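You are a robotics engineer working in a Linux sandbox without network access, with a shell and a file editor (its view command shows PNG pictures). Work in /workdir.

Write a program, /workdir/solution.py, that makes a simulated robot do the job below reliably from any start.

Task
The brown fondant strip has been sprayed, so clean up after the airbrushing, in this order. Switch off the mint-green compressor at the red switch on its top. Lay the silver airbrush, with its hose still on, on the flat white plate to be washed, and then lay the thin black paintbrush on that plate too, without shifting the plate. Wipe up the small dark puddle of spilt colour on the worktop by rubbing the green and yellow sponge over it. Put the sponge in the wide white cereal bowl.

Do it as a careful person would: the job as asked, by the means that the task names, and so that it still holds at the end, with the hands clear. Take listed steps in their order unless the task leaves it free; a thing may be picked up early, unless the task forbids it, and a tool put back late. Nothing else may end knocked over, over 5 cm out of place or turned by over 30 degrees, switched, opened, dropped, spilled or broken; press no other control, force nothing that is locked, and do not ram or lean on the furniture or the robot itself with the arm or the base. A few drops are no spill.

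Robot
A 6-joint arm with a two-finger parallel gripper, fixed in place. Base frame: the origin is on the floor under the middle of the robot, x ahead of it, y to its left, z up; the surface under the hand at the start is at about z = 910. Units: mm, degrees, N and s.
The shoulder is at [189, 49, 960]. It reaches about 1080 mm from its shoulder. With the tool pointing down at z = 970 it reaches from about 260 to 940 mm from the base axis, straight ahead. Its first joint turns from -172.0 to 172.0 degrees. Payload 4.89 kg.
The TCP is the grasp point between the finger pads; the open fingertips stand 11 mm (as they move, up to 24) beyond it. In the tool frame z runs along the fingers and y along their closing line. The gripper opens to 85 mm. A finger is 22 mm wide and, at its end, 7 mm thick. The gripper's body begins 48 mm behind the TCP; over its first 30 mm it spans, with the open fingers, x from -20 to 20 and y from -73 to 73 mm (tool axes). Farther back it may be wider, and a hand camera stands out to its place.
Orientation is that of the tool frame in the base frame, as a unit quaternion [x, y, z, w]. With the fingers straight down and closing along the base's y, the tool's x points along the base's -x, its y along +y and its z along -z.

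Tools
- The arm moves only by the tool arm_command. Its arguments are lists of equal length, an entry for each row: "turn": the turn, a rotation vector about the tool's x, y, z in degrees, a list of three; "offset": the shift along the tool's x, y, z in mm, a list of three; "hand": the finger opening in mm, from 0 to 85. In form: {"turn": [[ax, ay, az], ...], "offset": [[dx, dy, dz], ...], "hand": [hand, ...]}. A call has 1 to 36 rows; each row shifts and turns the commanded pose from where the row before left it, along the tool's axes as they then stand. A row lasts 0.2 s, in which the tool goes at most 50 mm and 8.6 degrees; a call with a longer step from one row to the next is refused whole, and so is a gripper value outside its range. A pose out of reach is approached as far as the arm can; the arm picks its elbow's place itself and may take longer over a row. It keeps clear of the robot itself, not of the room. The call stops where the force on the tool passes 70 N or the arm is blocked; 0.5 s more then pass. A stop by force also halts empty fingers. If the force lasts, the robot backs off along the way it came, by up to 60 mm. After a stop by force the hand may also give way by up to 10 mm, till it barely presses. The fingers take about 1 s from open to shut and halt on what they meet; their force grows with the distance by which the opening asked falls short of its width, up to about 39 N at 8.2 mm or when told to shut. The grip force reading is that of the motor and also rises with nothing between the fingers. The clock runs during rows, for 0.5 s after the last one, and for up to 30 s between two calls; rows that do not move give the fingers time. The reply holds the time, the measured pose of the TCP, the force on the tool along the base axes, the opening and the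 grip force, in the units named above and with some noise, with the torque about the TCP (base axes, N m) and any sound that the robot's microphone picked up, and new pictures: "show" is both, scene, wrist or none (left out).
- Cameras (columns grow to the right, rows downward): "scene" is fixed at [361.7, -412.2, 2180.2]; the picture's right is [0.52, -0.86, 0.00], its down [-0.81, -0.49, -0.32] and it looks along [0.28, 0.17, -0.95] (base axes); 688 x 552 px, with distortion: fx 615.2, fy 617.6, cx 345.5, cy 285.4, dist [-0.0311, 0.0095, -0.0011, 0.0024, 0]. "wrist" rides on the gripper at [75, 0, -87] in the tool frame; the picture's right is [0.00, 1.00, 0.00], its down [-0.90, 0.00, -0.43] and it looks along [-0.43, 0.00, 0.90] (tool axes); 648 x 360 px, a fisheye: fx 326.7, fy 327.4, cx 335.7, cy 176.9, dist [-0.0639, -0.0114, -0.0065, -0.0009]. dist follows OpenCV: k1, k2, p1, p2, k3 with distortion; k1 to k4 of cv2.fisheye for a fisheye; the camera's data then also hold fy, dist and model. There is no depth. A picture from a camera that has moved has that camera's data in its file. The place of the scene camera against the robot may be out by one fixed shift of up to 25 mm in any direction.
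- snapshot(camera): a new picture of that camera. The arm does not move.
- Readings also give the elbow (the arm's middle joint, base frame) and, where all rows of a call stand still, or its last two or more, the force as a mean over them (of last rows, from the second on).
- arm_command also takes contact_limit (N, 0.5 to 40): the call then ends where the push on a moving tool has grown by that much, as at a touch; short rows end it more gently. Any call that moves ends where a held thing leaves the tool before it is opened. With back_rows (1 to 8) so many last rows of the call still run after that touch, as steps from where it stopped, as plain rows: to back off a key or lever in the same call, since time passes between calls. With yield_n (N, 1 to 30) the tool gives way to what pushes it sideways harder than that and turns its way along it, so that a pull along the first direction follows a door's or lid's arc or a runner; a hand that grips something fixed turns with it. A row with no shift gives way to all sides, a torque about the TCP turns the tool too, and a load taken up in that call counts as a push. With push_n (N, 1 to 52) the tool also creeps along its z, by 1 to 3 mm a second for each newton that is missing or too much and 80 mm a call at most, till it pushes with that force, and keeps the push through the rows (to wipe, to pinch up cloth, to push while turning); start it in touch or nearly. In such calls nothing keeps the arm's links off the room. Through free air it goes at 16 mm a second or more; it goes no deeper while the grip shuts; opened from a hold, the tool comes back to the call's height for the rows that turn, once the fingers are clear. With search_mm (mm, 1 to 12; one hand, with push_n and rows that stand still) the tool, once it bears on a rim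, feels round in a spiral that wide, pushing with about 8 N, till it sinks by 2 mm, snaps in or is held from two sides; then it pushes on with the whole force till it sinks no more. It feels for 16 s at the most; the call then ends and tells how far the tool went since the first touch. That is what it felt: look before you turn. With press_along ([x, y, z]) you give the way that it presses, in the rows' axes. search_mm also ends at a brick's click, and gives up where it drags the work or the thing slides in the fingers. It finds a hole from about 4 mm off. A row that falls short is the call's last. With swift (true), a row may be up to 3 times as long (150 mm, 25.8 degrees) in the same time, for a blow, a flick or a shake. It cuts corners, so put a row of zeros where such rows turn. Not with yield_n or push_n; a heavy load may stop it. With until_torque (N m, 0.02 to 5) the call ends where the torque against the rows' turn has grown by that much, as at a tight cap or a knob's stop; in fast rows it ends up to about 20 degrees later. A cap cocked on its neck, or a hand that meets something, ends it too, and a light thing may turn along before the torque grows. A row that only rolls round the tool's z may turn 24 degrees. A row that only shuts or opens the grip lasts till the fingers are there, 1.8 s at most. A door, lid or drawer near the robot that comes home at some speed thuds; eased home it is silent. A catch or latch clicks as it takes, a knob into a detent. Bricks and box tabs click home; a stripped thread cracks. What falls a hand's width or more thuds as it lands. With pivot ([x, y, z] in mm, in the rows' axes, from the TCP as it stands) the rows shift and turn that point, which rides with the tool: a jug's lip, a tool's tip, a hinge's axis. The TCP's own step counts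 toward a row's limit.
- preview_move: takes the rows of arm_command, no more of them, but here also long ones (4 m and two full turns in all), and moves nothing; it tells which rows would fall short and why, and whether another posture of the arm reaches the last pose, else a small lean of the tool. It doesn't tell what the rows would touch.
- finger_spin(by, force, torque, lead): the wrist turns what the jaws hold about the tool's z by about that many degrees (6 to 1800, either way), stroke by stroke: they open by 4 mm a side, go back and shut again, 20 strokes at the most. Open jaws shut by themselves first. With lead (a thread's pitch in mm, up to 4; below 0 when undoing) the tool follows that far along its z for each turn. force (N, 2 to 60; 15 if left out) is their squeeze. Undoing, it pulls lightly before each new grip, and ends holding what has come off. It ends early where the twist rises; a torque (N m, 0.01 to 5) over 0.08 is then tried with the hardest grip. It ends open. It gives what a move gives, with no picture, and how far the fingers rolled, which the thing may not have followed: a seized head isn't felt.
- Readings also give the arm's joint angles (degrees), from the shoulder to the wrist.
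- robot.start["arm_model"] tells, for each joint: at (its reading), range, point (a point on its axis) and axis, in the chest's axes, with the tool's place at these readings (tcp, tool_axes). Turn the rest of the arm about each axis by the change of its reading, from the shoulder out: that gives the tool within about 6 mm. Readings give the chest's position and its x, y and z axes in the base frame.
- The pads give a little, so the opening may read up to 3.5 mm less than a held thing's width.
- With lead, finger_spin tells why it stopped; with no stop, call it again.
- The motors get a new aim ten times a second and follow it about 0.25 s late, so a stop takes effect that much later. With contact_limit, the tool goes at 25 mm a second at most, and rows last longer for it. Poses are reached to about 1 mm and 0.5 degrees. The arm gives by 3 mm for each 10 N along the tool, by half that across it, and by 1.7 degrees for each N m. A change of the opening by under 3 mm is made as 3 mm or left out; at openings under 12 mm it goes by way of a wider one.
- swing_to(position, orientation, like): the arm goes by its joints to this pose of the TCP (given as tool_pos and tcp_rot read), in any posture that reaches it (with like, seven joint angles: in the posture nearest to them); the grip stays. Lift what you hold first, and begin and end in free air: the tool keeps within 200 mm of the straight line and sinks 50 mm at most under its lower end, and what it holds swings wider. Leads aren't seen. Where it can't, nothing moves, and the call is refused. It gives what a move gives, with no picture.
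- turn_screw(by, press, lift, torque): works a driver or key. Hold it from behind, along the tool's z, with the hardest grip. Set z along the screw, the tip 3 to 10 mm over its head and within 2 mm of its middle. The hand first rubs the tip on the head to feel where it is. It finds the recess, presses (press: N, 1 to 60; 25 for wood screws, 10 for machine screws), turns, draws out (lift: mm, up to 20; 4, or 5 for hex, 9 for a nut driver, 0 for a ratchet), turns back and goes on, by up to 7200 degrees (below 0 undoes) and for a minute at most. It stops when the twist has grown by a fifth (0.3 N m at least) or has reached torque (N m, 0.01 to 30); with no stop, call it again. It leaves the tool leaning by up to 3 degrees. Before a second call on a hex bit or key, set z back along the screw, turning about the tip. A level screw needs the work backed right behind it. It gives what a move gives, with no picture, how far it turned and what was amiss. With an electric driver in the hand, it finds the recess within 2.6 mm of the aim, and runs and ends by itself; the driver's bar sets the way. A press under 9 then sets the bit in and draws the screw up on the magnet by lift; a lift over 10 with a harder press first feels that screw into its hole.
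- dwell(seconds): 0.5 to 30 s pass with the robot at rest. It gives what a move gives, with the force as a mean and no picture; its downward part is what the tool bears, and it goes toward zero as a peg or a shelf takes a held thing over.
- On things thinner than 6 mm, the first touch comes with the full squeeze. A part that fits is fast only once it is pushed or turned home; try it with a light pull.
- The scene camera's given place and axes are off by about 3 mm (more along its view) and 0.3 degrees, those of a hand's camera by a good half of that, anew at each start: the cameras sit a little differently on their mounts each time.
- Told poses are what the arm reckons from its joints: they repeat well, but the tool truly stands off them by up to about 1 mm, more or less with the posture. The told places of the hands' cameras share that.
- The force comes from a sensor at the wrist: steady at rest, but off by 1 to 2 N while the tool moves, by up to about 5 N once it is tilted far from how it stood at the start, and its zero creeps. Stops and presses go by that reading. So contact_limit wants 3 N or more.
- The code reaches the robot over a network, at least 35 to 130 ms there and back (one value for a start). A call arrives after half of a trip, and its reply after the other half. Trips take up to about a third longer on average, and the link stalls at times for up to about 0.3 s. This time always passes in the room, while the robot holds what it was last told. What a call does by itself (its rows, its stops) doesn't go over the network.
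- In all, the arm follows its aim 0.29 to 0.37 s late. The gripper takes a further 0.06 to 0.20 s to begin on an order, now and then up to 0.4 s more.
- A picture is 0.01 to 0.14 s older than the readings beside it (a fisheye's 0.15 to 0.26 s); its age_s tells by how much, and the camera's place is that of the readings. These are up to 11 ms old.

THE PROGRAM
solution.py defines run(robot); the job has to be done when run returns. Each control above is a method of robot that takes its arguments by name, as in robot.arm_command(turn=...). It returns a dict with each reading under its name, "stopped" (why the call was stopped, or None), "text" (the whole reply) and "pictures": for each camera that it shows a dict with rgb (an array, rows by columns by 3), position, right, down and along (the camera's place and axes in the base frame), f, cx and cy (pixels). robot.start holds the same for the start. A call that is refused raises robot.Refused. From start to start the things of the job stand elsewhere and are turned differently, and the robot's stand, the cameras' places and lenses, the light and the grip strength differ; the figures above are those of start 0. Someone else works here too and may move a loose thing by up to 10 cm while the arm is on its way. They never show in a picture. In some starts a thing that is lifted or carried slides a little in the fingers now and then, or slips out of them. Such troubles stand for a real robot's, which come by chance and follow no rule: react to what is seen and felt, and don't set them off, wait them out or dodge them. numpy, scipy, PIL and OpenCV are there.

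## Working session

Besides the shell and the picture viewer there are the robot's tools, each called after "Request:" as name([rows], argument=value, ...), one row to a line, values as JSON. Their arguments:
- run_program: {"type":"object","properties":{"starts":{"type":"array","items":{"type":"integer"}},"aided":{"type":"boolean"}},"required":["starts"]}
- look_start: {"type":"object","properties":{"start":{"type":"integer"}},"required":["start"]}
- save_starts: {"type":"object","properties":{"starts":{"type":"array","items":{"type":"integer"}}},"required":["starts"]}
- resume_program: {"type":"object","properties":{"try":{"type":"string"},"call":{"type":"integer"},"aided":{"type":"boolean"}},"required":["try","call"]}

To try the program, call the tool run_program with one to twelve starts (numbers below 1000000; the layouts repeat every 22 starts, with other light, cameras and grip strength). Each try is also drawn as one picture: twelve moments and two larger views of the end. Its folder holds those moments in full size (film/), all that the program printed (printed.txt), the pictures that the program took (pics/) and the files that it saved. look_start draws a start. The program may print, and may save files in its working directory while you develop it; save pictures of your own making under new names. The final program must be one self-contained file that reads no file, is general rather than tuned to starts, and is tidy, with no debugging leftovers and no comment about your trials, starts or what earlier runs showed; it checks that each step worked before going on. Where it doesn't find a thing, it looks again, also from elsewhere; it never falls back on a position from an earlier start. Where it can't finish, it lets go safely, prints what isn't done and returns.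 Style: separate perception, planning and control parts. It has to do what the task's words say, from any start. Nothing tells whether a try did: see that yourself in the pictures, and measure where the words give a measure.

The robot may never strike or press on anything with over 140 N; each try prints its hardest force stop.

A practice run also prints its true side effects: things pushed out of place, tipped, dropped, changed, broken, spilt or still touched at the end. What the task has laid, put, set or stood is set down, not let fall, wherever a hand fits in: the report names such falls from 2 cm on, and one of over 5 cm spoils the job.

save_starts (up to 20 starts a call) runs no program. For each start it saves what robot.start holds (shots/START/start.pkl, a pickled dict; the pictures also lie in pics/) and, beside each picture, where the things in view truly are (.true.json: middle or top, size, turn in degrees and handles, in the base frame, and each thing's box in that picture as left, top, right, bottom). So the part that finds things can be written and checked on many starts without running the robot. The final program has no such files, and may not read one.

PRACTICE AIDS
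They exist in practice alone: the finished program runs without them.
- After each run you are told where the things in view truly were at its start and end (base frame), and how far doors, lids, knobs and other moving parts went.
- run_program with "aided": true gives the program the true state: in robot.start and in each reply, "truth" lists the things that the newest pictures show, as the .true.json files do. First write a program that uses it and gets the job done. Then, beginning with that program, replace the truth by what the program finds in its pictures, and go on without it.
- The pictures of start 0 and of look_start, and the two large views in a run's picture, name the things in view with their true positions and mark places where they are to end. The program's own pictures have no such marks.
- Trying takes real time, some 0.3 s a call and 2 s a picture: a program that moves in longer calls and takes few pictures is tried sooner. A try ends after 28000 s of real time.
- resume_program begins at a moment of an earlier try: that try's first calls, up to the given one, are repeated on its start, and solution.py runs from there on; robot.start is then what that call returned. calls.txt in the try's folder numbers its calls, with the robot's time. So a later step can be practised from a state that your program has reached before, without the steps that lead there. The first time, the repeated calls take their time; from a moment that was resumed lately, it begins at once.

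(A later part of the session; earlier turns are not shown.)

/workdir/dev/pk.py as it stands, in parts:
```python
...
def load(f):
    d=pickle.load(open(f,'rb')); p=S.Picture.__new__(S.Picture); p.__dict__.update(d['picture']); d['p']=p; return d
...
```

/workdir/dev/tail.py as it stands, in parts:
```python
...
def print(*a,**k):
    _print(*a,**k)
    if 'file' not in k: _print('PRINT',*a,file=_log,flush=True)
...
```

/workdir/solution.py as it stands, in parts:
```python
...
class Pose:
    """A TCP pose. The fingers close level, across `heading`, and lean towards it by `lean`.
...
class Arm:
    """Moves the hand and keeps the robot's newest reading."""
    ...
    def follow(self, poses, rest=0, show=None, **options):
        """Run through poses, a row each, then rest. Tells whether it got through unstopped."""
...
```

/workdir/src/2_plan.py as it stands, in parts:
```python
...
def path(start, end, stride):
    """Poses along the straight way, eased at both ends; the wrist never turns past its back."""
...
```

Request:
run_program(starts=[11,12,13,14,15,16], aided=true)

```text
start 11: the program ran to its end; ended at 265 s after 93 calls; force stops 0; side effects: none; picture: runs/014_start11/film.png
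truly, at the start (base frame, mm): compressor switch middle [783.0, 704.0, 996.0], turned to 24.0 degrees (shut 0.0, open 24.0); airbrush middle [1070.0, 120.0, 916.0], turned -36.0 degrees; side plate middle [821.0, 261.0, 920.0], turned 164.0 degrees; fine paintbrush middle [794.0, -198.0, 914.0], turned 162.0 degrees; sponge middle [370.0, 300.0, 926.0]; small bowl top [240.0, 467.0, 918.0], turned 64.0 degrees
truly, at the end (base frame, mm): compressor switch middle [782.0, 704.0, 996.0], turned to -0.0 degrees (shut 0.0, open 24.0); airbrush middle [842.0, 232.0, 927.0], turned 26.0 degrees; side plate middle [821.0, 261.0, 920.0], turned 164.0 degrees; fine paintbrush middle [810.0, 275.0, 927.0], turned -141.0 degrees; sponge middle [239.0, 467.0, 950.0]; cereal bowl middle [240.0, 467.0, 944.0], turned 64.0 degrees; striped cake middle [442.0, 612.0, 991.0], turned -45.0 degrees
truly, parts that move: compressor switch turns from 0 (shut) to 24 (open) degrees: 24 at the start, -0 to 24 on the way, -0 at the end; pressure dial turns from 0 (shut) to 180 (open) degrees: 90 at the start, 90 to 90 on the way, 90 at the end; red colour flip lid turns from 0 (shut) to 165 (open) degrees: -0 at the start, -0 to -0 on the way, -0 at the end; blue colour flip lid turns from 0 (shut) to 165 (open) degrees: -0 at the start, -0 to -0 on the way, -0 at the end; brown colour flip lid turns from 0 (shut) to 165 (open) degrees: 104 at the start, 104 to 104 on the way, 104 at the end; airbrush trigger slides from 0 (shut) to 4 (open) mm: -0 at the start, -0 to -0 on the way, -0 at the end; stock cupboard drawer slides from 0 (shut) to 475 (open) mm: 0 at the start, 0 to 0 on the way, 0 at the end; case lid turns from 0 (shut) to 115 (open) degrees: -0 at the start, -0 to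 -0 on the way, -0 at the end
lay_airbrush: injected drop
lay_paintbrush: injected drop
wipe: injected drop
All done.

start 12: the program ran to its end; ended at 141 s after 57 calls; force stops 0; side effects: sponge was laid on the spill, not wiped over it; airbrush was let fall 3 cm into its place; picture: runs/014_start12/film.png
truly, at the start (base frame, mm): compressor switch middle [747.0, 740.0, 996.0], turned to 24.0 degrees (shut 0.0, open 24.0); airbrush middle [1035.0, 155.0, 916.0], turned -36.0 degrees; side plate middle [820.0, 278.0, 920.0], turned 21.0 degrees; fine paintbrush middle [656.0, -87.0, 914.0], turned 114.0 degrees; sponge middle [332.0, 177.0, 926.0]; small bowl top [232.0, 453.0, 918.0], turned -86.0 degrees
truly, at the end (base frame, mm): compressor switch middle [747.0, 739.0, 996.0], turned to -0.0 degrees (shut 0.0, open 24.0); airbrush middle [917.0, 201.0, 925.0], turned 9.0 degrees; side plate middle [820.0, 278.0, 920.0], turned 21.0 degrees; fine paintbrush middle [656.0, -87.0, 914.0], turned 114.0 degrees; sponge middle [332.0, 177.0, 926.0]; small bowl top [232.0, 453.0, 918.0], turned -86.0 degrees; cereal bowl middle [232.0, 453.0, 944.0], turned -86.0 degrees; striped cake middle [406.0, 647.0, 991.0], turned -45.0 degrees
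truly, parts that move: compressor switch turns from 0 (shut) to 24 (open) degrees: 24 at the start, -0 to 24 on the way, -0 at the end; pressure dial turns from 0 (shut) to 180 (open) degrees: 90 at the start, 90 to 90 on the way, 90 at the end; red colour flip lid turns from 0 (shut) to 165 (open) degrees: -0 at the start, -0 to -0 on the way, -0 at the end; blue colour flip lid turns from 0 (shut) to 165 (open) degrees: -0 at the start, -0 to -0 on the way, -0 at the end; brown colour flip lid turns from 0 (shut) to 165 (open) degrees: 104 at the start, 104 to 104 on the way, 104 at the end; airbrush trigger slides from 0 (shut) to 4 (open) mm: -0 at the start, -0 to -0 on the way, -0 at the end
lay_airbrush: injected drop
lay_airbrush: the airbrush is no longer there
lay_airbrush: the airbrush is no longer there
lay_airbrush: the airbrush is no longer there
lay_airbrush: the airbrush is no longer there
lay_airbrush: the airbrush is no longer there
lay_airbrush: the airbrush is no longer there
Not done: lay the airbrush on the plate; lay the paintbrush on the plate; wipe up the puddle; put the sponge in the bowl

start 13: the program ran to its end; ended at 269 s after 97 calls; force stops 0; side effects: none; picture: runs/014_start13/film.png
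truly, at the start (base frame, mm): compressor switch middle [783.0, 704.0, 996.0], turned to 24.0 degrees (shut 0.0, open 24.0); airbrush middle [1070.0, 119.0, 916.0], turned -36.0 degrees; side plate middle [889.0, 272.0, 921.0], turned 22.0 degrees; fine paintbrush middle [868.0, -290.0, 914.0], turned -157.0 degrees; sponge middle [549.0, 206.0, 926.0]; small bowl top [234.0, 371.0, 918.0], turned 64.0 degrees
truly, at the end (base frame, mm): compressor switch middle [782.0, 703.0, 996.0], turned to -0.0 degrees (shut 0.0, open 24.0); airbrush middle [886.0, 253.0, 926.0], turned 14.0 degrees; side plate middle [876.0, 289.0, 920.0], turned 14.0 degrees; fine paintbrush middle [864.0, 306.0, 927.0], turned -152.0 degrees; sponge middle [234.0, 371.0, 950.0]; small bowl top [234.0, 371.0, 918.0], turned 64.0 degrees; cereal bowl middle [234.0, 371.0, 944.0], turned 64.0 degrees; striped cake middle [442.0, 612.0, 991.0], turned -45.0 degrees
truly, parts that move: compressor switch turns from 0 (shut) to 24 (open) degrees: 24 at the start, -0 to 24 on the way, -0 at the end; pressure dial turns from 0 (shut) to 180 (open) degrees: 90 at the start, 90 to 90 on the way, 90 at the end; red colour flip lid turns from 0 (shut) to 165 (open) degrees: -0 at the start, -0 to -0 on the way, -0 at the end; blue colour flip lid turns from 0 (shut) to 165 (open) degrees: -0 at the start, -0 to -0 on the way, -0 at the end; brown colour flip lid turns from 0 (shut) to 165 (open) degrees: 104 at the start, 104 to 104 on the way, 104 at the end; airbrush trigger slides from 0 (shut) to 4 (open) mm: -0 at the start, -0 to -0 on the way, -0 at the end; stock cupboard drawer slides from 0 (shut) to 475 (open) mm: 0 at the start, 0 to 0 on the way, 0 at the end; case lid turns from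 0 (shut) to 115 (open) degrees: -0 at the start, -0 to -0 on the way, -0 at the end
lay_airbrush: injected drop
lay_paintbrush: injected drop
wipe: injected drop
All done.

start 14: the program ran to its end; ended at 213 s after 85 calls; force stops 0; side effects: sponge was laid on the spill, not wiped over it; fine paintbrush was let fall 3 cm into its place; picture: runs/014_start14/film.png
truly, at the start (base frame, mm): compressor switch middle [1051.0, 44.0, 996.0], turned to 24.0 degrees (shut 0.0, open 24.0); airbrush middle [841.0, -572.0, 916.0], turned -81.0 degrees; side plate middle [875.0, -306.0, 922.0], turned 83.0 degrees; fine paintbrush middle [553.0, -673.0, 914.0], turned 57.0 degrees; sponge middle [381.0, -135.0, 926.0]; small bowl top [453.0, 127.0, 918.0], turned 10.0 degrees
truly, at the end (base frame, mm): compressor switch middle [1051.0, 44.0, 996.0], turned to -0.0 degrees (shut 0.0, open 24.0); airbrush middle [854.0, -335.0, 927.0], turned -40.0 degrees; side plate middle [875.0, -308.0, 922.0], turned 82.0 degrees; fine paintbrush middle [786.0, -363.0, 932.0], turned 143.0 degrees; sponge middle [381.0, -135.0, 926.0]; small bowl top [453.0, 127.0, 918.0], turned 10.0 degrees; cereal bowl middle [453.0, 127.0, 944.0], turned 10.0 degrees; striped cake middle [745.0, 220.0, 991.0], turned -90.0 degrees
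truly, parts that move: compressor switch turns from 0 (shut) to 24 (open) degrees: 24 at the start, -0 to 24 on the way, -0 at the end; pressure dial turns from 0 (shut) to 180 (open) degrees: 90 at the start, 90 to 90 on the way, 90 at the end; red colour flip lid turns from 0 (shut) to 165 (open) degrees: -0 at the start, -0 to -0 on the way, -0 at the end; blue colour flip lid turns from 0 (shut) to 165 (open) degrees: -0 at the start, -0 to -0 on the way, -0 at the end; airbrush trigger slides from 0 (shut) to 4 (open) mm: -0 at the start, -0 to -0 on the way, -0 at the end; brown colour flip lid turns from 0 (shut) to 165 (open) degrees: 104 at the start, 104 to 104 on the way, 104 at the end; case lid turns from 0 (shut) to 115 (open) degrees: -0 at the start, -0 to -0 on the way, -0 at the end; stock cupboard drawer slides from 0 (shut) to 475 (open) mm: 0 at the start, 0 to 0 on the way, 0 at the end
lay_airbrush: injected drop
lay_paintbrush: injected drop
lay_paintbrush: the paintbrush is no longer there
lay_paintbrush: the paintbrush is no longer there
lay_paintbrush: the paintbrush is no longer there
lay_paintbrush: the paintbrush is no longer there
lay_paintbrush: the paintbrush is no longer there
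lay_paintbrush: the paintbrush is no longer there
Not done: lay the paintbrush on the plate; wipe up the puddle; put the sponge in the bowl

start 15: the program ran to its end; ended at 266 s after 103 calls; force stops 0; side effects: none; picture: runs/014_start15/film.png
truly, at the start (base frame, mm): compressor switch middle [1051.0, 44.0, 996.0], turned to 24.0 degrees (shut 0.0, open 24.0); airbrush middle [841.0, -572.0, 916.0], turned -81.0 degrees; side plate middle [787.0, -295.0, 920.0], turned -100.0 degrees; fine paintbrush middle [458.0, -398.0, 914.0], turned -177.0 degrees; sponge middle [403.0, -149.0, 926.0]; small bowl top [500.0, 174.0, 918.0], turned -173.0 degrees
truly, at the end (base frame, mm): compressor switch middle [1051.0, 44.0, 996.0], turned to -0.0 degrees (shut 0.0, open 24.0); airbrush middle [772.0, -333.0, 926.0], turned -19.0 degrees; side plate middle [786.0, -296.0, 920.0], turned -100.0 degrees; fine paintbrush middle [786.0, -275.0, 927.0], turned 173.0 degrees; sponge middle [500.0, 175.0, 950.0]; small bowl top [500.0, 174.0, 918.0], turned -173.0 degrees; cereal bowl middle [500.0, 174.0, 944.0], turned -173.0 degrees; striped cake middle [745.0, 220.0, 991.0], turned -90.0 degrees
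truly, parts that move: compressor switch turns from 0 (shut) to 24 (open) degrees: 24 at the start, -0 to 24 on the way, -0 at the end; pressure dial turns from 0 (shut) to 180 (open) degrees: 90 at the start, 90 to 90 on the way, 90 at the end; red colour flip lid turns from 0 (shut) to 165 (open) degrees: -0 at the start, -0 to -0 on the way, -0 at the end; blue colour flip lid turns from 0 (shut) to 165 (open) degrees: -0 at the start, -0 to -0 on the way, -0 at the end; brown colour flip lid turns from 0 (shut) to 165 (open) degrees: 104 at the start, 104 to 104 on the way, 104 at the end; airbrush trigger slides from 0 (shut) to 4 (open) mm: -0 at the start, -0 to -0 on the way, -0 at the end; turntable plate turns from 0 (shut) to 360 (open) degrees: 0 at the start, 0 to 0 on the way, 0 at the end; top tool unit drawer slides from 0 (shut) to 475 (open) mm: 0 at the start, 0 to 0 on the way, 0 at the end
lay_airbrush: injected drop
lay_paintbrush: injected drop
lay_paintbrush: the fingers came down on something
lay_paintbrush: the fingers came down on something
wipe: injected drop
All done.

start 16: the program ran to its end; ended at 244 s after 87 calls; force stops 0; side effects: sponge was laid on the spill, not wiped over it; fine paintbrush was let fall 3 cm into its place; picture: runs/014_start16/film.png
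truly, at the start (base frame, mm): compressor switch middle [1051.0, 44.0, 996.0], turned to 24.0 degrees (shut 0.0, open 24.0); airbrush middle [841.0, -573.0, 916.0], turned -81.0 degrees; side plate middle [845.0, -290.0, 920.0], turned 52.0 degrees; fine paintbrush middle [510.0, -594.0, 914.0], turned 116.0 degrees; sponge middle [362.0, 22.0, 926.0]; small bowl top [464.0, 228.0, 918.0], turned -36.0 degrees; cereal bowl middle [464.0, 228.0, 944.0], turned -36.0 degrees
truly, at the end (base frame, mm): compressor switch middle [1051.0, 44.0, 996.0], turned to -0.0 degrees (shut 0.0, open 24.0); airbrush middle [830.0, -323.0, 927.0], turned -33.0 degrees; side plate middle [837.0, -290.0, 920.0], turned 50.0 degrees; fine paintbrush middle [750.0, -359.0, 929.0], turned 150.0 degrees; sponge middle [362.0, 22.0, 926.0]; small bowl top [464.0, 228.0, 918.0], turned -36.0 degrees; cereal bowl middle [464.0, 228.0, 944.0], turned -36.0 degrees; striped cake middle [745.0, 220.0, 991.0], turned -90.0 degrees
truly, parts that move: compressor switch turns from 0 (shut) to 24 (open) degrees: 24 at the start, -0 to 24 on the way, -0 at the end; pressure dial turns from 0 (shut) to 180 (open) degrees: 90 at the start, 90 to 90 on the way, 90 at the end; red colour flip lid turns from 0 (shut) to 165 (open) degrees: -0 at the start, -0 to -0 on the way, -0 at the end; blue colour flip lid turns from 0 (shut) to 165 (open) degrees: -0 at the start, -0 to -0 on the way, -0 at the end; airbrush trigger slides from 0 (shut) to 4 (open) mm: -0 at the start, -0 to -0 on the way, -0 at the end; brown colour flip lid turns from 0 (shut) to 165 (open) degrees: 104 at the start, 104 to 104 on the way, 104 at the end; case lid turns from 0 (shut) to 115 (open) degrees: -0 at the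 start, -0 to -0 on the way, -0 at the end
lay_airbrush: injected drop
lay_paintbrush: injected drop
lay_paintbrush: the paintbrush is not to be seen
lay_paintbrush: the paintbrush is not to be seen
lay_paintbrush: the paintbrush is no longer there
lay_paintbrush: the paintbrush is no longer there
lay_paintbrush: the paintbrush is no longer there
lay_paintbrush: the paintbrush is no longer there
Not done: lay the paintbrush on the plate; wipe up the puddle; put the sponge in the bowl
```

```bash
cd /workdir; for s in 12 13; do echo == $s; awk '/FAULT/{p=1} p' runs/014_start$s/log.txt | cut -c1-175 | head -$([ $s = 12 ] && echo 12 || echo 62); done; for s in 14 16; do echo == $s;  grep -E "plate \[" runs/014_start$s/log.txt | cut -c1-150;  awk '/FAULT paint/{p=1} p' runs/014_start$s/log.txt | cut -c1-175 | head -12; done
```

```text
== 12
   FAULT airbrush 110.01 [913.8, 219.2, 981.2]
   TRUTH 52.7 airbrush [917. 201. 925.] 9.0 75 tcp [913.8, 219.2, 981.2]
52.7 cmd  [913.8, 219.2, 981.2] lean 32 F [0.9, -2.1, 2.2] open 21.7 0.1 
54.2 cmd  [913.8, 219.2, 981.1] lean 32 F [0.8, -2.1, 2.0] open 3.7 0.1 
PRINT lay_airbrush: injected drop
55.8 cmd  [913.8, 219.2, 981.1] lean 32 F [0.8, -2.2, 2.0] open 27.6 0.0 
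60.4 #13 find plate W  [([820, 277], 0, 0.93)] err -0.4 -1.0 0.0
62.3 #14 find airbrush W {'rests_on': 928.266835443038} [([902, 206], 24, 0.51), ([892, 200], -156, 0.34), ([894, 69], 74, 0.33)] err 2.2 4.1 0.2
   grip Grip(along=53, floor=np.float64(912.0), may_feel=np.False_) [0.56 0.62 0.62 0.52 0.35 0.18]
65.1 #15 find airbrush W {'rests_on': 926.34} [([898, 202], 24, 0.45), ([890, 71], 74, 0.34), ([892, 183], -74, 0.33)] err -2.9 2.5 0.2
PRINT lay_airbrush: the airbrush is no longer there
66.9 cmd  [898.4, 204.9, 1017.9] lean 20 F [0.8, -1.1, 1.9] open 85.2 0.2 
== 13
   FAULT airbrush 105.66 [964.9, 198.3, 980.7]
   TRUTH 55.5 airbrush [963. 194. 924.] -3.0 76 tcp [964.9, 198.3, 980.6]
55.5 cmd  [964.9, 198.3, 980.6] lean 42 F [2.8, 2.4, -1.8] open 21.6 0.1 
57.0 cmd  [964.9, 198.3, 980.6] lean 42 F [2.7, 2.4, -1.6] open 3.5 0.1 
PRINT lay_airbrush: injected drop
58.7 cmd  [964.9, 198.3, 980.6] lean 42 F [2.9, 2.4, -1.6] open 27.5 0.1 
63.7 #13 find plate W  [([876, 288], 0, 0.86)] err -0.2 -0.7 0.0
65.7 #14 find airbrush W {'rests_on': 924.9917250891319} [([951, 199], 12, 0.52), ([944, 198], -168, 0.42), ([953, 177], -95, 0.38)] err 3.1 0.7 0.7
   grip Grip(along=53, floor=np.float64(910.0), may_feel=np.True_) [0.5  0.43 0.36 0.23 0.06 0.  ]
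68.7 #15 find airbrush W {'rests_on': 910.0} [([956, 198], 14, 0.53), ([942, 197], -166, 0.36), ([961, 184], -96, 0.35)] err 8.1 -0.9 2.2
   grip Grip(along=47, floor=np.float64(910.0), may_feel=np.True_) [0.41 0.36 0.25 0.09 0.   0.  ]
73.0 #16 find airbrush W {'rests_on': 910.0} [([957, 199], 14, 0.37), ([955, 201], 11, 0.37), ([980, 205], 13, 0.36)] err 9.1 -0.1 1.9
   grip Grip(along=47, floor=np.float64(910.0), may_feel=np.True_) [0.46 0.41 0.27 0.1  0.   0.  ]
75.4 #17 find airbrush W {'rests_on': 910.0} [([956, 199], 14, 0.54), ([953, 200], -167, 0.41), ([961, 185], -96, 0.38)] err 7.7 -0.3 2.2
   grip Grip(along=47, floor=np.float64(910.0), may_feel=np.True_) [0.4  0.35 0.26 0.11 0.   0.  ]
79.8 #18 find airbrush W {'rests_on': 910.0} [([953, 200], 13, 0.35), ([978, 208], 17, 0.34), ([960, 187], -95, 0.32)] err 4.9 2.0 1.4
84.0 cmd {'contact_limit': 4.5} [999.0, 209.2, 936.2] lean 20 F [1.2, 1.0, 0.8] open 27.5 0.1 ['stopped in row 15: the force on the tool changed b']
   touch 0.7
86.8 cmd  [999.1, 209.3, 937.3] lean 20 F [1.0, 2.4, 0.9] open 10.8 34.6 
88.0 cmd  [999.3, 209.6, 937.3] lean 20 F [1.1, 1.2, 1.2] open 10.8 21.6 
   TRUTH 90.9 airbrush [931. 178. 968.] -2.0 76 tcp [967.2, 195.3, 981.6]
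   TRUTH 93.7 airbrush [886. 253. 959.] 15.0 67 tcp [915.8, 279.7, 981.5]
93.7 #19 find plate W  [([876, 288], 0, 0.48)] err -0.0 -0.5 0.0
   TRUTH 94.9 airbrush [887. 255. 957.] 15.0 65 tcp [916.5, 280.9, 981.5]
   TRUTH 100.3 airbrush [886. 253. 927.] 14.0 85 tcp [915.3, 280.8, 942.7]
100.3 cmd {'contact_limit': 4.0} [915.3, 280.8, 942.7] lean 20 F [1.2, 1.7, -0.1] open 10.3 20.8 ['stopped in row 24: the force on the tool changed b']
   touch -2.5
101.7 cmd  [915.3, 280.9, 942.7] lean 20 F [1.0, 1.4, -0.7] open 24.4 0.0 
108.2 #20 find plate W  [([876, 288], 0, 1.0)] err -0.2 -1.2 0.0
108.2 #21 find airbrush W {'rests_on': 921.8887671232877} [([872, 256], 29, 0.7), ([872, 255], -57, 0.39), ([916, 193], 128, 0.37)] err 2.6 3.5 0.7
114.3 #22 find paintbrush W {'rests_on': 910.0} [([868, -290], -157, 1.05), ([868, -291], -157, 1.04), ([868, -291], -157, 1.03)] err 0.1 0.2 0.0
   grip Grip(along=0, floor=np.float64(910.0), may_feel=np.True_) [0. 0. 0. 0. 0. 0. 0.]
117.6 #23 find paintbrush W {'rests_on': 910.0} [([870, -290], -157, 1.02), ([870, -290], -157, 0.97), ([869, -290], -158, 0.97)] err -2.0 0.3 -0.2
   grip Grip(along=0, floor=np.float64(910.0), may_feel=np.True_) [0. 0. 0. 0. 0. 0. 0.]
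   TRUTH 121.5 fine paintbrush [ 836. -196.  914.] -158.0 0 tcp [870.5, -289.9, 951.0]
121.5 #24 find paintbrush W {'rests_on': 910.0} [] 
   grip Grip(along=0, floor=np.float64(910.0), may_feel=np.True_) [0. 0. 0. 0. 0. 0. 0.]
123.5 #25 find paintbrush W {'rests_on': 910.0} [([780, -221], -157, 0.73), ([848, -192], 23, 0.68), ([841, -199], 18, 0.35)] err 61.0 0.8 1.0
   grip Grip(along=0, floor=np.float64(910.0), may_feel=np.True_) [0. 0. 0. 0. 0. 0. 0.]
125.7 #26 find paintbrush W {'rests_on': 910.0} [([838, -196], -158, 1.03), ([839, -196], -158, 1.03), ([838, -196], -158, 1.02)] err -2.1 1.0 0.5
   grip Grip(along=0, floor=np.float64(910.0), may_feel=np.True_) [0. 0. 0. 0. 0. 0. 0.]
127.8 #27 find paintbrush W {'rests_on': 910.0} [([838, -197], -158, 1.04), ([838, -196], -158, 1.02), ([837, -197], -157, 1.02)] err -1.4 1.4 0.5
   grip Grip(along=0, floor=np.float64(910.0), may_feel=np.True_) [0. 0. 0. 0. 0. 0. 0.]
131.7 #28 find paintbrush W {'rests_on': 910.0} [([837, -195], -158, 0.98), ([837, -195], -158, 0.96), ([837, -196], -158, 0.9)] err -1.4 -0.2 0.2
135.1 cmd {'contact_limit': 4.5} [837.9, -197.0, 933.9] lean 0 F [0.3, 0.3, 1.0] open 27.5 0.0 ['stopped in row 13: the force on the tool changed b']
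   touch 0.8
138.0 cmd  [838.0, -197.1, 934.9] lean 0 F [-0.1, 0.3, 0.3] open 8.8 34.5 
   TRUTH 140.4 fine paintbrush [ 837. -197.  959.] -158.0 0 tcp [838.0, -196.7, 979.5]
   TRUTH 145.6 fine paintbrush [858. 206. 958.] -152.0 0 tcp [859.4, 206.9, 978.2]
   FAULT paintbrush 82.69 [859.4, 206.9, 978.2]
   TRUTH 147.1 fine paintbrush [858. 206. 934.] -152.0 1 tcp [859.4, 206.8, 978.2]
147.1 cmd  [859.4, 206.8, 978.2] lean 0 F [-0.2, 0.5, -0.2] open 21.6 0.1 
148.9 cmd  [859.4, 206.8, 978.3] lean 0 F [0.1, 0.4, 0.0] open 3.3 0.1 
PRINT lay_paintbrush: injected drop
150.8 cmd  [859.4, 206.8, 978.3] lean 0 F [-0.3, 0.4, -0.1] open 27.9 0.1 
154.7 #29 find paintbrush W {'rests_on': 928.2697550492824} [([859, 206], -152, 0.96), ([857, 206], -152, 0.77), ([763, 398], 76, 0.18)] err -0.9 0.9 -0.5
   grip Grip(along=24, floor=np.float64(930.0), may_feel=np.False_) [0.   0.   0.08 0.08 0.06 0.06 0.08]
157.2 #30 find paintbrush W {'rests_on': 928.1790157530467} [([860, 207], -152, 1.03), ([860, 206], -152, 1.02), ([860, 209], -149, 0.74)] err -2.6 0.2 0.0
   grip Grip(along=24, floor=np.float64(930.0), may_feel=np.False_) [0.   0.   0.07 0.09 0.08 0.09 0.09]
161.3 #31 find paintbrush W {'rests_on': 928.0001828193472} [([861, 206], -152, 1.01), ([861, 206], -152, 1.01), ([861, 206], -152, 0.93)] err -2.9 1.0 0.0
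164.4 cmd {'contact_limit': 4.5} [838.6, 195.9, 954.9] lean 0 F [-0.1, 0.4, 0.9] open 28.4 0.1 
   touch -0.4
== 14
   FAULT paintbrush 106.47 [786.0, -364.6, 980.2]
   TRUTH 146.0 fine paintbrush [ 786. -363.  932.] 143.0 65 tcp [785.9, -364.7, 980.2]
146.0 cmd  [785.9, -364.7, 980.2] lean 5 F [-0.8, -0.6, 0.1] open 22.0 0.0 
147.6 cmd  [785.9, -364.7, 980.2] lean 5 F [-0.6, -0.9, 0.2] open 3.5 0.1 
PRINT lay_paintbrush: injected drop
149.2 cmd  [785.9, -364.7, 980.2] lean 5 F [-0.9, -0.7, 0.1] open 27.5 0.1 
153.3 #28 find paintbrush W {'rests_on': 928.6502703267449} [([770, -433], 43, 0.26), ([854, -326], 154, 0.24), ([843, -156], -137, 0.21)] err -58.9 -40.7 79.8
155.8 #29 find paintbrush W {'rests_on': 928.6502703267449} [([789, -368], 148, 0.78), ([842, -159], -135, 0.23), ([836, -163], -136, 0.22)] err -5.2 2.5 4.8
   grip Grip(along=-6, floor=np.float64(929.4831496647204), may_feel=np.False_) [0.   0.28 0.24 0.23 0.15 0.07 0.07]
158.3 #30 find paintbrush W {'rests_on': 928.8164556962025} [([770, -433], 40, 0.23), ([825, -370], -98, 0.19)] err -57.3 -42.8 77.5
PRINT lay_paintbrush: the paintbrush is no longer there
159.7 cmd  [767.0, -354.4, 1044.0] lean 5 F [-0.7, -0.4, 0.1] open 84.8 0.0 
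== 16
   TRUTH 90.6 side plate [ 837. -290.  920.] 50.0 0 tcp [866.5, -325.3, 943.9]
   FAULT paintbrush 98.91 [758.5, -352.9, 981.5]
   TRUTH 123.7 fine paintbrush [ 750. -359.  929.] 150.0 77 tcp [758.7, -353.1, 980.5]
123.7 cmd  [758.7, -353.1, 980.5] lean 0 F [0.6, 0.4, -0.1] open 21.6 0.1 
125.2 cmd  [758.7, -353.1, 980.5] lean 0 F [0.6, 0.5, -0.2] open 3.5 0.1 
PRINT lay_paintbrush: injected drop
126.6 cmd  [758.7, -353.1, 980.5] lean 0 F [0.6, 0.4, 0.0] open 28.4 0.0 
130.1 #25 find paintbrush W {'rests_on': 930.0} [([758, -421], 48, 0.3), ([835, -316], -20, 0.26), ([835, -315], -20, 0.26)] err -40.0 -47.7 77.8
132.4 #26 find paintbrush W {'rests_on': 930.0} [([751, -362], 153, 0.57), ([757, -424], 48, 0.29), ([832, -316], -20, 0.24)] err -1.8 2.3 3.0
135.5 #27 find paintbrush W {'rests_on': 930.0} [([753, -425], 46, 0.24), ([765, -414], 50, 0.24), ([843, -152], -136, 0.21)] err -45.2 -48.7 75.8
140.8 #28 find paintbrush S  [([918, -86], 46, 0.32), ([784, -76], 120, 0.26), ([776, -419], 49, 0.23)] err 312.6 69.0 76.0
140.8 #29 find paintbrush W  [([747, -366], 144, 0.58), ([749, -366], 145, 0.5), ([749, -365], 145, 0.46)] err -1.9 7.0 -6.0
145.8 #30 find paintbrush S  [([918, -85], 46, 0.32), ([784, -77], 120, 0.26), ([775, -420], 49, 0.23)] err 313.5 70.2 75.8
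```

```bash
cd /workdir; python3 dev/pk.py view/a.png 3 0.9 runs/014_start12/f01{4,5}.pkl runs/014_start13/f01{1,2,4,6}.pkl runs/014_start14/f0{28,29,30}.pkl runs/014_start16/f0{25,26}.pkl runs/014_start15/f030.pkl; sed -n '14,26p' runs/014_start13/log.txt | cut -c1-170; awk '/FAULT air/{p=1} p' runs/014_start16/log.txt | cut -c1-175 | head -26;  awk '/FAULT paint/{p=1} p' runs/014_start15/log.txt | cut -c1-175 | head -40
```

```text
   grip Grip(along=23, floor=np.float64(910.0), may_feel=np.True_) [0.   0.   0.   0.03 0.07 0.09]
36.0 #11 find airbrush W {'rests_on': 910.0} [([1064, 132], -22, 0.76), ([1064, 132], -22, 0.76), ([1053, 135], 160, 0.46)] err 3.4 3.8 -0.6
   grip Grip(along=23, floor=np.float64(910.0), may_feel=np.True_) [0.   0.   0.   0.02 0.1  0.15]
40.5 #12 find airbrush W {'rests_on': 910.0} [([1068, 131], -22, 0.65), ([1127, 112], -15, 0.46), ([1053, 136], 160, 0.43)] err 7.3 4.1 -0.8
45.0 cmd {'contact_limit': 4.5} [1077.9, 127.0, 935.0] lean 42 F [2.7, 1.1, -1.3] open 27.5 0.5 ['stopped in row 16: the force on the tool changed b']
   touch 0.5
47.9 cmd  [1077.6, 126.8, 936.2] lean 42 F [2.1, 1.0, -1.7] open 10.3 34.8 
49.0 cmd  [1077.7, 126.7, 936.2] lean 42 F [2.0, 0.7, -1.8] open 10.3 22.1 
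   TRUTH 51.8 airbrush [1037.  126.  956.] -36.0 85 tcp [1043.7, 134.2, 981.2]
   TRUTH 54.1 airbrush [962. 188. 955.] -9.0 83 tcp [964.9, 198.3, 980.7]
   TRUTH 54.1 side plate [876. 289. 920.] 14.0 0 tcp [964.9, 198.3, 980.7]
   FAULT airbrush 105.66 [964.9, 198.3, 980.7]
   TRUTH 55.5 airbrush [963. 194. 924.] -3.0 76 tcp [964.9, 198.3, 980.6]
   FAULT airbrush 125.97 [839.3, -417.4, 982.1]
   TRUTH 50.9 airbrush [ 827. -417.  923.] -52.0 77 tcp [839.0, -417.3, 982.6]
50.9 cmd  [839.0, -417.3, 982.6] lean 26 F [0.4, -1.5, 0.5] open 21.6 0.1 
52.3 cmd  [839.0, -417.3, 982.6] lean 26 F [0.4, -1.6, 0.4] open 3.5 0.0 
PRINT lay_airbrush: injected drop
53.8 cmd  [839.0, -417.3, 982.6] lean 26 F [0.5, -1.7, 0.6] open 27.5 0.1 
58.2 #13 find plate W  [([844, -290], 0, 0.91)] err -0.6 -0.1 0.0
60.1 #14 find airbrush W {'rests_on': 925.1410126582279} [([825, -405], -40, 0.55), ([817, -399], 140, 0.38), ([800, -395], -174, 0.32)] err 4.8 2.3 -2.1
   grip Grip(along=53, floor=np.float64(910.0), may_feel=np.True_) [0.58 0.51 0.34 0.17 0.02 0.  ]
63.0 #15 find airbrush W {'rests_on': 923.76} [([824, -404], -38, 0.58), ([812, -418], -145, 0.4), ([812, -395], 142, 0.38)] err 3.1 2.8 -0.8
   grip Grip(along=47, floor=910.2399999999999, may_feel=np.True_) [0.56 0.45 0.27 0.11 0.   0.  ]
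67.2 #16 find airbrush W {'rests_on': 923.76} [([826, -403], -40, 0.4), ([822, -413], -148, 0.32), ([814, -395], 142, 0.3)] err 3.9 4.2 -2.6
   grip Grip(along=47, floor=910.2399999999999, may_feel=np.True_) [0.56 0.43 0.27 0.11 0.   0.  ]
69.5 #17 find airbrush W {'rests_on': 923.76} [([824, -403], -40, 0.57), ([813, -396], 140, 0.4), ([811, -417], -146, 0.37)] err 2.9 3.0 -2.1
   grip Grip(along=47, floor=910.7240506329114, may_feel=np.False_) [0.52 0.41 0.26 0.08 0.   0.  ]
73.8 #18 find airbrush W {'rests_on': 924.2440506329115} [([823, -403], -38, 0.38), ([820, -401], -32, 0.33), ([809, -419], -144, 0.31)] err 1.6 2.8 -0.1
77.5 cmd {'contact_limit': 4.5} [859.0, -431.6, 938.0] lean 20 F [0.8, -1.1, 0.4] open 28.4 0.1 
   touch -0.4
79.2 cmd  [859.0, -431.6, 938.0] lean 20 F [0.7, -0.8, 1.0] open 10.8 25.9 
   TRUTH 81.8 airbrush [ 796. -399.  968.] -54.0 77 tcp [828.7, -414.1, 982.6]
   TRUTH 84.4 airbrush [ 829. -324.  968.] -32.0 84 tcp [865.2, -325.0, 981.1]
84.4 #19 find plate W  [([846, -290], 0, 0.46)] err 0.6 0.0 0.0
   TRUTH 85.5 airbrush [ 832. -324.  963.] -32.0 88 tcp [867.6, -325.2, 981.4]
   TRUTH 90.6 airbrush [ 830. -323.  926.] -33.0 88 tcp [866.5, -325.3, 943.9]
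   TRUTH 90.6 side plate [ 837. -290.  920.] 50.0 0 tcp [866.5, -325.3, 943.9]
90.6 cmd {'contact_limit': 4.0} [866.5, -325.3, 943.9] lean 20 F [0.8, -1.2, 0.1] open 10.3 25.5 ['stopped in row 23: the force on the tool changed b']
   FAULT paintbrush 93.86 [690.9, -310.0, 977.7]
   TRUTH 120.2 fine paintbrush [ 692. -306.  934.] 177.0 45 tcp [691.0, -310.0, 977.7]
120.2 cmd  [691.0, -310.0, 977.7] lean 0 F [0.4, 0.0, -0.4] open 22.1 0.0 
121.6 cmd  [691.0, -309.9, 977.7] lean 0 F [0.5, 0.0, -0.1] open 3.6 0.1 
PRINT lay_paintbrush: injected drop
123.0 cmd  [691.0, -310.0, 977.7] lean 0 F [0.6, 0.0, -0.1] open 27.6 0.1 
126.9 #23 find paintbrush W {'rests_on': 929.2112400640173} [([686, -307], -4, 0.96), ([686, -307], -4, 0.96), ([691, -307], 178, 0.93)] err -6.4 -1.9 -1.0
   grip Grip(along=-18, floor=926.0308860759493, may_feel=np.False_) [0.   0.06 0.03 0.   0.   0.   0.  ]
129.3 #24 find paintbrush W {'rests_on': 929.8708860759493} [([705, -308], 0, 0.91), ([705, -308], 0, 0.91), ([694, -304], 179, 0.86)] err 12.7 -1.8 2.5
   grip Grip(along=24, floor=np.float64(923.0262570463506), may_feel=np.False_) [0. 0. 0. 0. 0. 0. 0.]
134.1 #25 find paintbrush W {'rests_on': 927.9556962025316} [([702, -307], -2, 0.83), ([702, -307], -2, 0.83), ([702, -307], -2, 0.83)] err 10.0 -0.6 0.8
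136.3 cmd {'contact_limit': 4.5} [729.0, -308.4, 959.4] lean 0 F [0.1, 0.7, 0.2] open 27.6 0.3 ['stopped in row 6: the force on the tool changed by']
137.6 cmd {'contact_limit': 4.5} [728.9, -308.5, 959.3] lean 0 F [0.1, 0.2, 0.1] open 27.6 0.4 ['stopped in row 4: the force on the tool changed by']
   touch 11.0
PRINT lay_paintbrush: the fingers came down on something
138.7 cmd  [728.9, -308.5, 959.4] lean 0 F [-0.2, 0.2, -0.2] open 27.6 0.5 
142.6 #26 find paintbrush W {'rests_on': 927.9556962025316} [([685, -307], -4, 0.97), ([685, -307], -4, 0.97), ([692, -308], 179, 0.93)] err -6.6 -1.5 -0.8
   grip Grip(along=-18, floor=926.0308860759493, may_feel=np.False_) [0.   0.06 0.04 0.   0.   0.   0.  ]
145.0 #27 find paintbrush W {'rests_on': 929.8708860759493} [([706, -308], -1, 0.93), ([706, -308], -1, 0.93), ([698, -306], 178, 0.87)] err 13.7 -1.4 1.8
   grip Grip(along=24, floor=np.float64(922.8357729462774), may_feel=np.False_) [0. 0. 0. 0. 0. 0. 0.]
149.8 #28 find paintbrush W {'rests_on': 927.812195238193} [([701, -307], 178, 0.88), ([701, -307], 178, 0.87), ([701, -307], 178, 0.85)] err -8.9 0.4 1.0
152.0 cmd {'contact_limit': 4.5} [729.5, -308.8, 959.4] lean 0 F [1.9, 0.1, -0.4] open 28.3 0.3 ['stopped in row 6: the force on the tool changed by']
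153.4 cmd {'contact_limit': 4.5} [729.6, -308.8, 959.3] lean 0 F [2.1, -0.4, 0.1] open 28.3 0.0 ['stopped in row 4: the force on the tool changed by']
   touch 11.2
PRINT lay_paintbrush: the fingers came down on something
154.4 cmd  [729.5, -308.8, 959.4] lean 0 F [1.7, -0.1, 0.0] open 28.3 0.0 
158.3 #29 find paintbrush W {'rests_on': 927.812195238193} [([684, -307], -4, 0.97), ([684, -307], -4, 0.97), ([692, -307], 178, 0.94)] err -7.8 -1.8 -0.8
   grip Grip(along=-18, floor=919.5029048482195, may_feel=np.False_) [0.   0.06 0.04 0.   0.   0.   0.  ]
160.7 #30 find paintbrush W {'rests_on': 929.6429048482195} [([695, -308], 179, 0.86), ([695, -308], 179, 0.86), ([674, -305], 0, 0.76)] err -3.5 1.7 2.0
   grip Grip(along=30, floor=925.9363748380106, may_feel=np.False_) [0.   0.   0.01 0.01 0.01 0.01 0.01]
164.4 #31 find paintbrush W {'rests_on': 928.6363748380106} [([698, -307], 176, 0.94), ([698, -307], 176, 0.94), ([708, -308], -2, 0.87)] err -6.4 0.7 -0.8
167.4 cmd {'contact_limit': 4.5} [665.9, -307.1, 951.3] lean 0 F [0.2, -0.1, -0.5] open 28.3 0.0 
   touch 0.1
169.0 cmd  [665.9, -307.0, 951.3] lean 0 F [0.2, 0.7, -0.5] open 8.8 20.3 
   TRUTH 170.4 fine paintbrush [ 692. -307.  964.] 180.0 43 tcp [665.5, -307.0, 980.3]
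   TRUTH 173.1 fine paintbrush [ 786. -273.  962.] 173.0 44 tcp [758.6, -269.9, 978.9]
173.1 #32 find plate W  [([786, -297], 0, 0.52)] err -0.0 -0.5 0.0
   TRUTH 178.7 fine paintbrush [ 786. -275.  927.] 173.0 44 tcp [758.7, -271.4, 944.3]
178.7 cmd {'contact_limit': 4.0} [758.7, -271.4, 944.3] lean 0 F [0.3, 0.0, 0.0] open 8.4 19.7 ['stopped in row 20: the force on the tool changed b']
   touch 1.3
```

View /workdir/view/a.png

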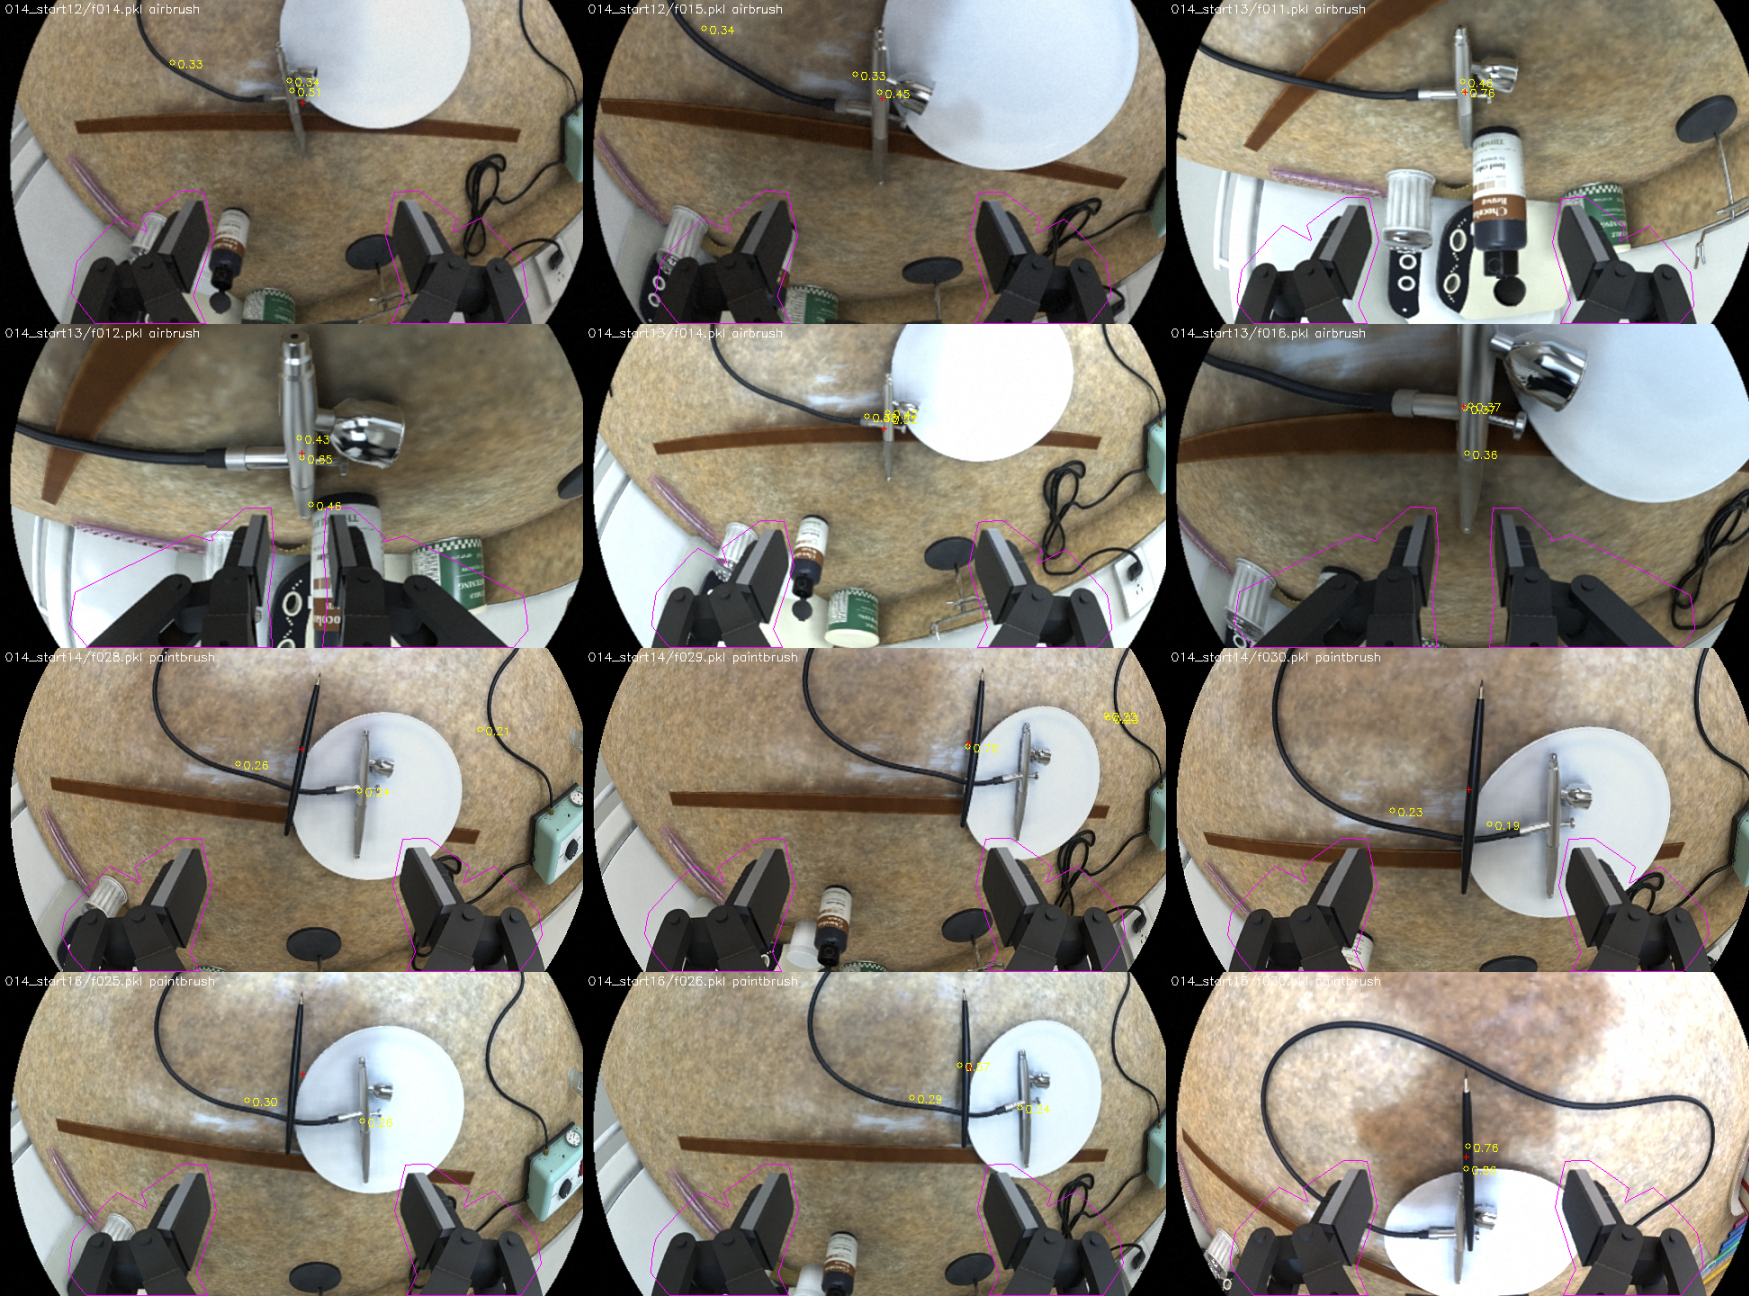

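```bash
cd /workdir; ls runs/014_start13/film runs/014_start13/pics | head -40; python3 - <<'E'
import pickle,glob,sys
sys.path.insert(0,'dev')
from pk import load
d=load('runs/014_start13/f013.pkl'); print(d['truth']['airbrush'], d['truth']['side plate'])
E
grep -h -A3 -E "cmd  .* open 10\.[0-9] (1[5-9]|[2-4][0-9])" runs/01[134]*/log.txt | grep -E "TRUTH.*airbrush" | awk '{print $6,$7,$8,$12}' | tr '\n' ';'; sed -n 15,22p runs/014_start13/calls.txt
```

```text
runs/014_start13/film:
00_0s.png
01_21s.png
02_36s.png
03_57s.png
04_80s.png
05_100s.png
06_114s.png
07_140s.png
08_166s.png
09_199s.png
10_222s.png
11_269s.png

runs/014_start13/pics:
000_scene.json
000_scene.png
000_wrist.json
000_wrist.png
001_wrist.json
001_wrist.png
009_wrist.json
009_wrist.png
010_wrist.json
010_wrist.png
012_wrist.json
012_wrist.png
013_wrist.json
013_wrist.png
015_wrist.json
015_wrist.png
029_wrist.json
029_wrist.png
031_wrist.json
031_wrist.png
032_wrist.json
032_wrist.png
033_wrist.json
033_wrist.png
035_wrist.json
{'name': 'airbrush', 'centre': [963.0, 194.0, 924.0], 'size': [147.0, 20.0, 64.0], 'yaw': -3.0, 'tilt': 76, 'foot_top_z': [889.0, 958.0]} {'name': 'side plate', 'centre': [876.0, 289.0, 920.0], 'size': [200.0, 197.0, 20.0], 'yaw': 14.0, 'tilt': 0, 'foot_top_z': [910.0, 930.0]}
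962.] -37.0 95 980.9];959.] 19.0 88 980.3];-543. 961.] -81.0 -549.3,;-318. 958.] -26.0 -310.7,;-543. 961.] -82.0 -549.9,;-329. 958.] -14.0 -321.3,;961.] -36.0 87 979.3];961.] 24.0 87 979.2];-543. 961.] -82.0 -547.4,;-520. 918.] -71.0 -474.9,;-495. 963.] -71.0 -500.5,;-462. 930.] -48.0 -430.3,;-542. 961.] -80.0 -547.6,;-365. 956.] -22.0 -357.6,;-542. 961.] -81.0 -548.5,;-318. 959.] -25.0 -311.2,;-569. 916.] -80.0 -560.3,;-540. 961.] -81.0 -543.1,;-386. 960.] -21.0 -376.4,;-543. 961.] -81.0 -550.7,;-365. 961.] -23.0 -357.5,;961.] -36.0 87 980.5];961.] 10.0 87 980.1];960.] 13.0 95 983.2];957.] 25.0 92 981.7];959.] -36.0 89 981.6];958.] -1.0 88 981.2];956.] -36.0 85 981.2];955.] -9.0 83 980.7];968.] -2.0 76 981.6];959.] 15.0 67 981.5];-543. 961.] -81.0 -551.4,;-420. 960.] -56.0 -421.2,;-405. 969.] -47.0 -421.1,;-335. 969.] -39.0 -345.0,;-543. 961.] -81.0 -551.3,;-406. 963.] -44.0 -403.7,;-411. 967.] -34.0 -410.7,;-328. 963.] -22.0 -323.1,;-544. 961.] -81.0 -549.0,;-418. 961.] -54.0 -417.4,;-399. 968.] -54.0 -414.1,;-324. 968.] -32.0 -325.0,;15 51.8 s arm_command
16 54.1 s arm_command
17 55.5 s arm_command
18 57.0 s arm_command
19 58.7 s arm_command
20 60.9 s arm_command
21 63.7 s arm_command
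22 65.7 s arm_command
```

```bash
cd /workdir; cat src/[0-4]_*.py > solution.py; cat >> solution.py <<'E'
def run(robot):
    arm=Arm(robot); arm.opening=6.0
    def tr(tag):
        print(tag,arm.reading['tool_pos'],arm.reading['opening'],arm.reading['ft_force'],[(t['name'],t['centre'],t['yaw'],t['tilt'],t['size'],t['foot_top_z']) for t in arm.reading['truth'] if t['name'] in('airbrush','side plate')])
    arm.opening=10.3+0.8-8.2*27/34.8
    arm.follow([],rest=1,show='both'); tr('lifted')
    a=arm.pose; b=Pose(np.array([964.9,198.3,980.7]),a.heading+27,a.lean)
    for p in path(a,b,30):
        arm.follow([p],rest=1,show='wrist'); tr('step')
E
python3 -m py_compile solution.py
```

```text
(no output)
```

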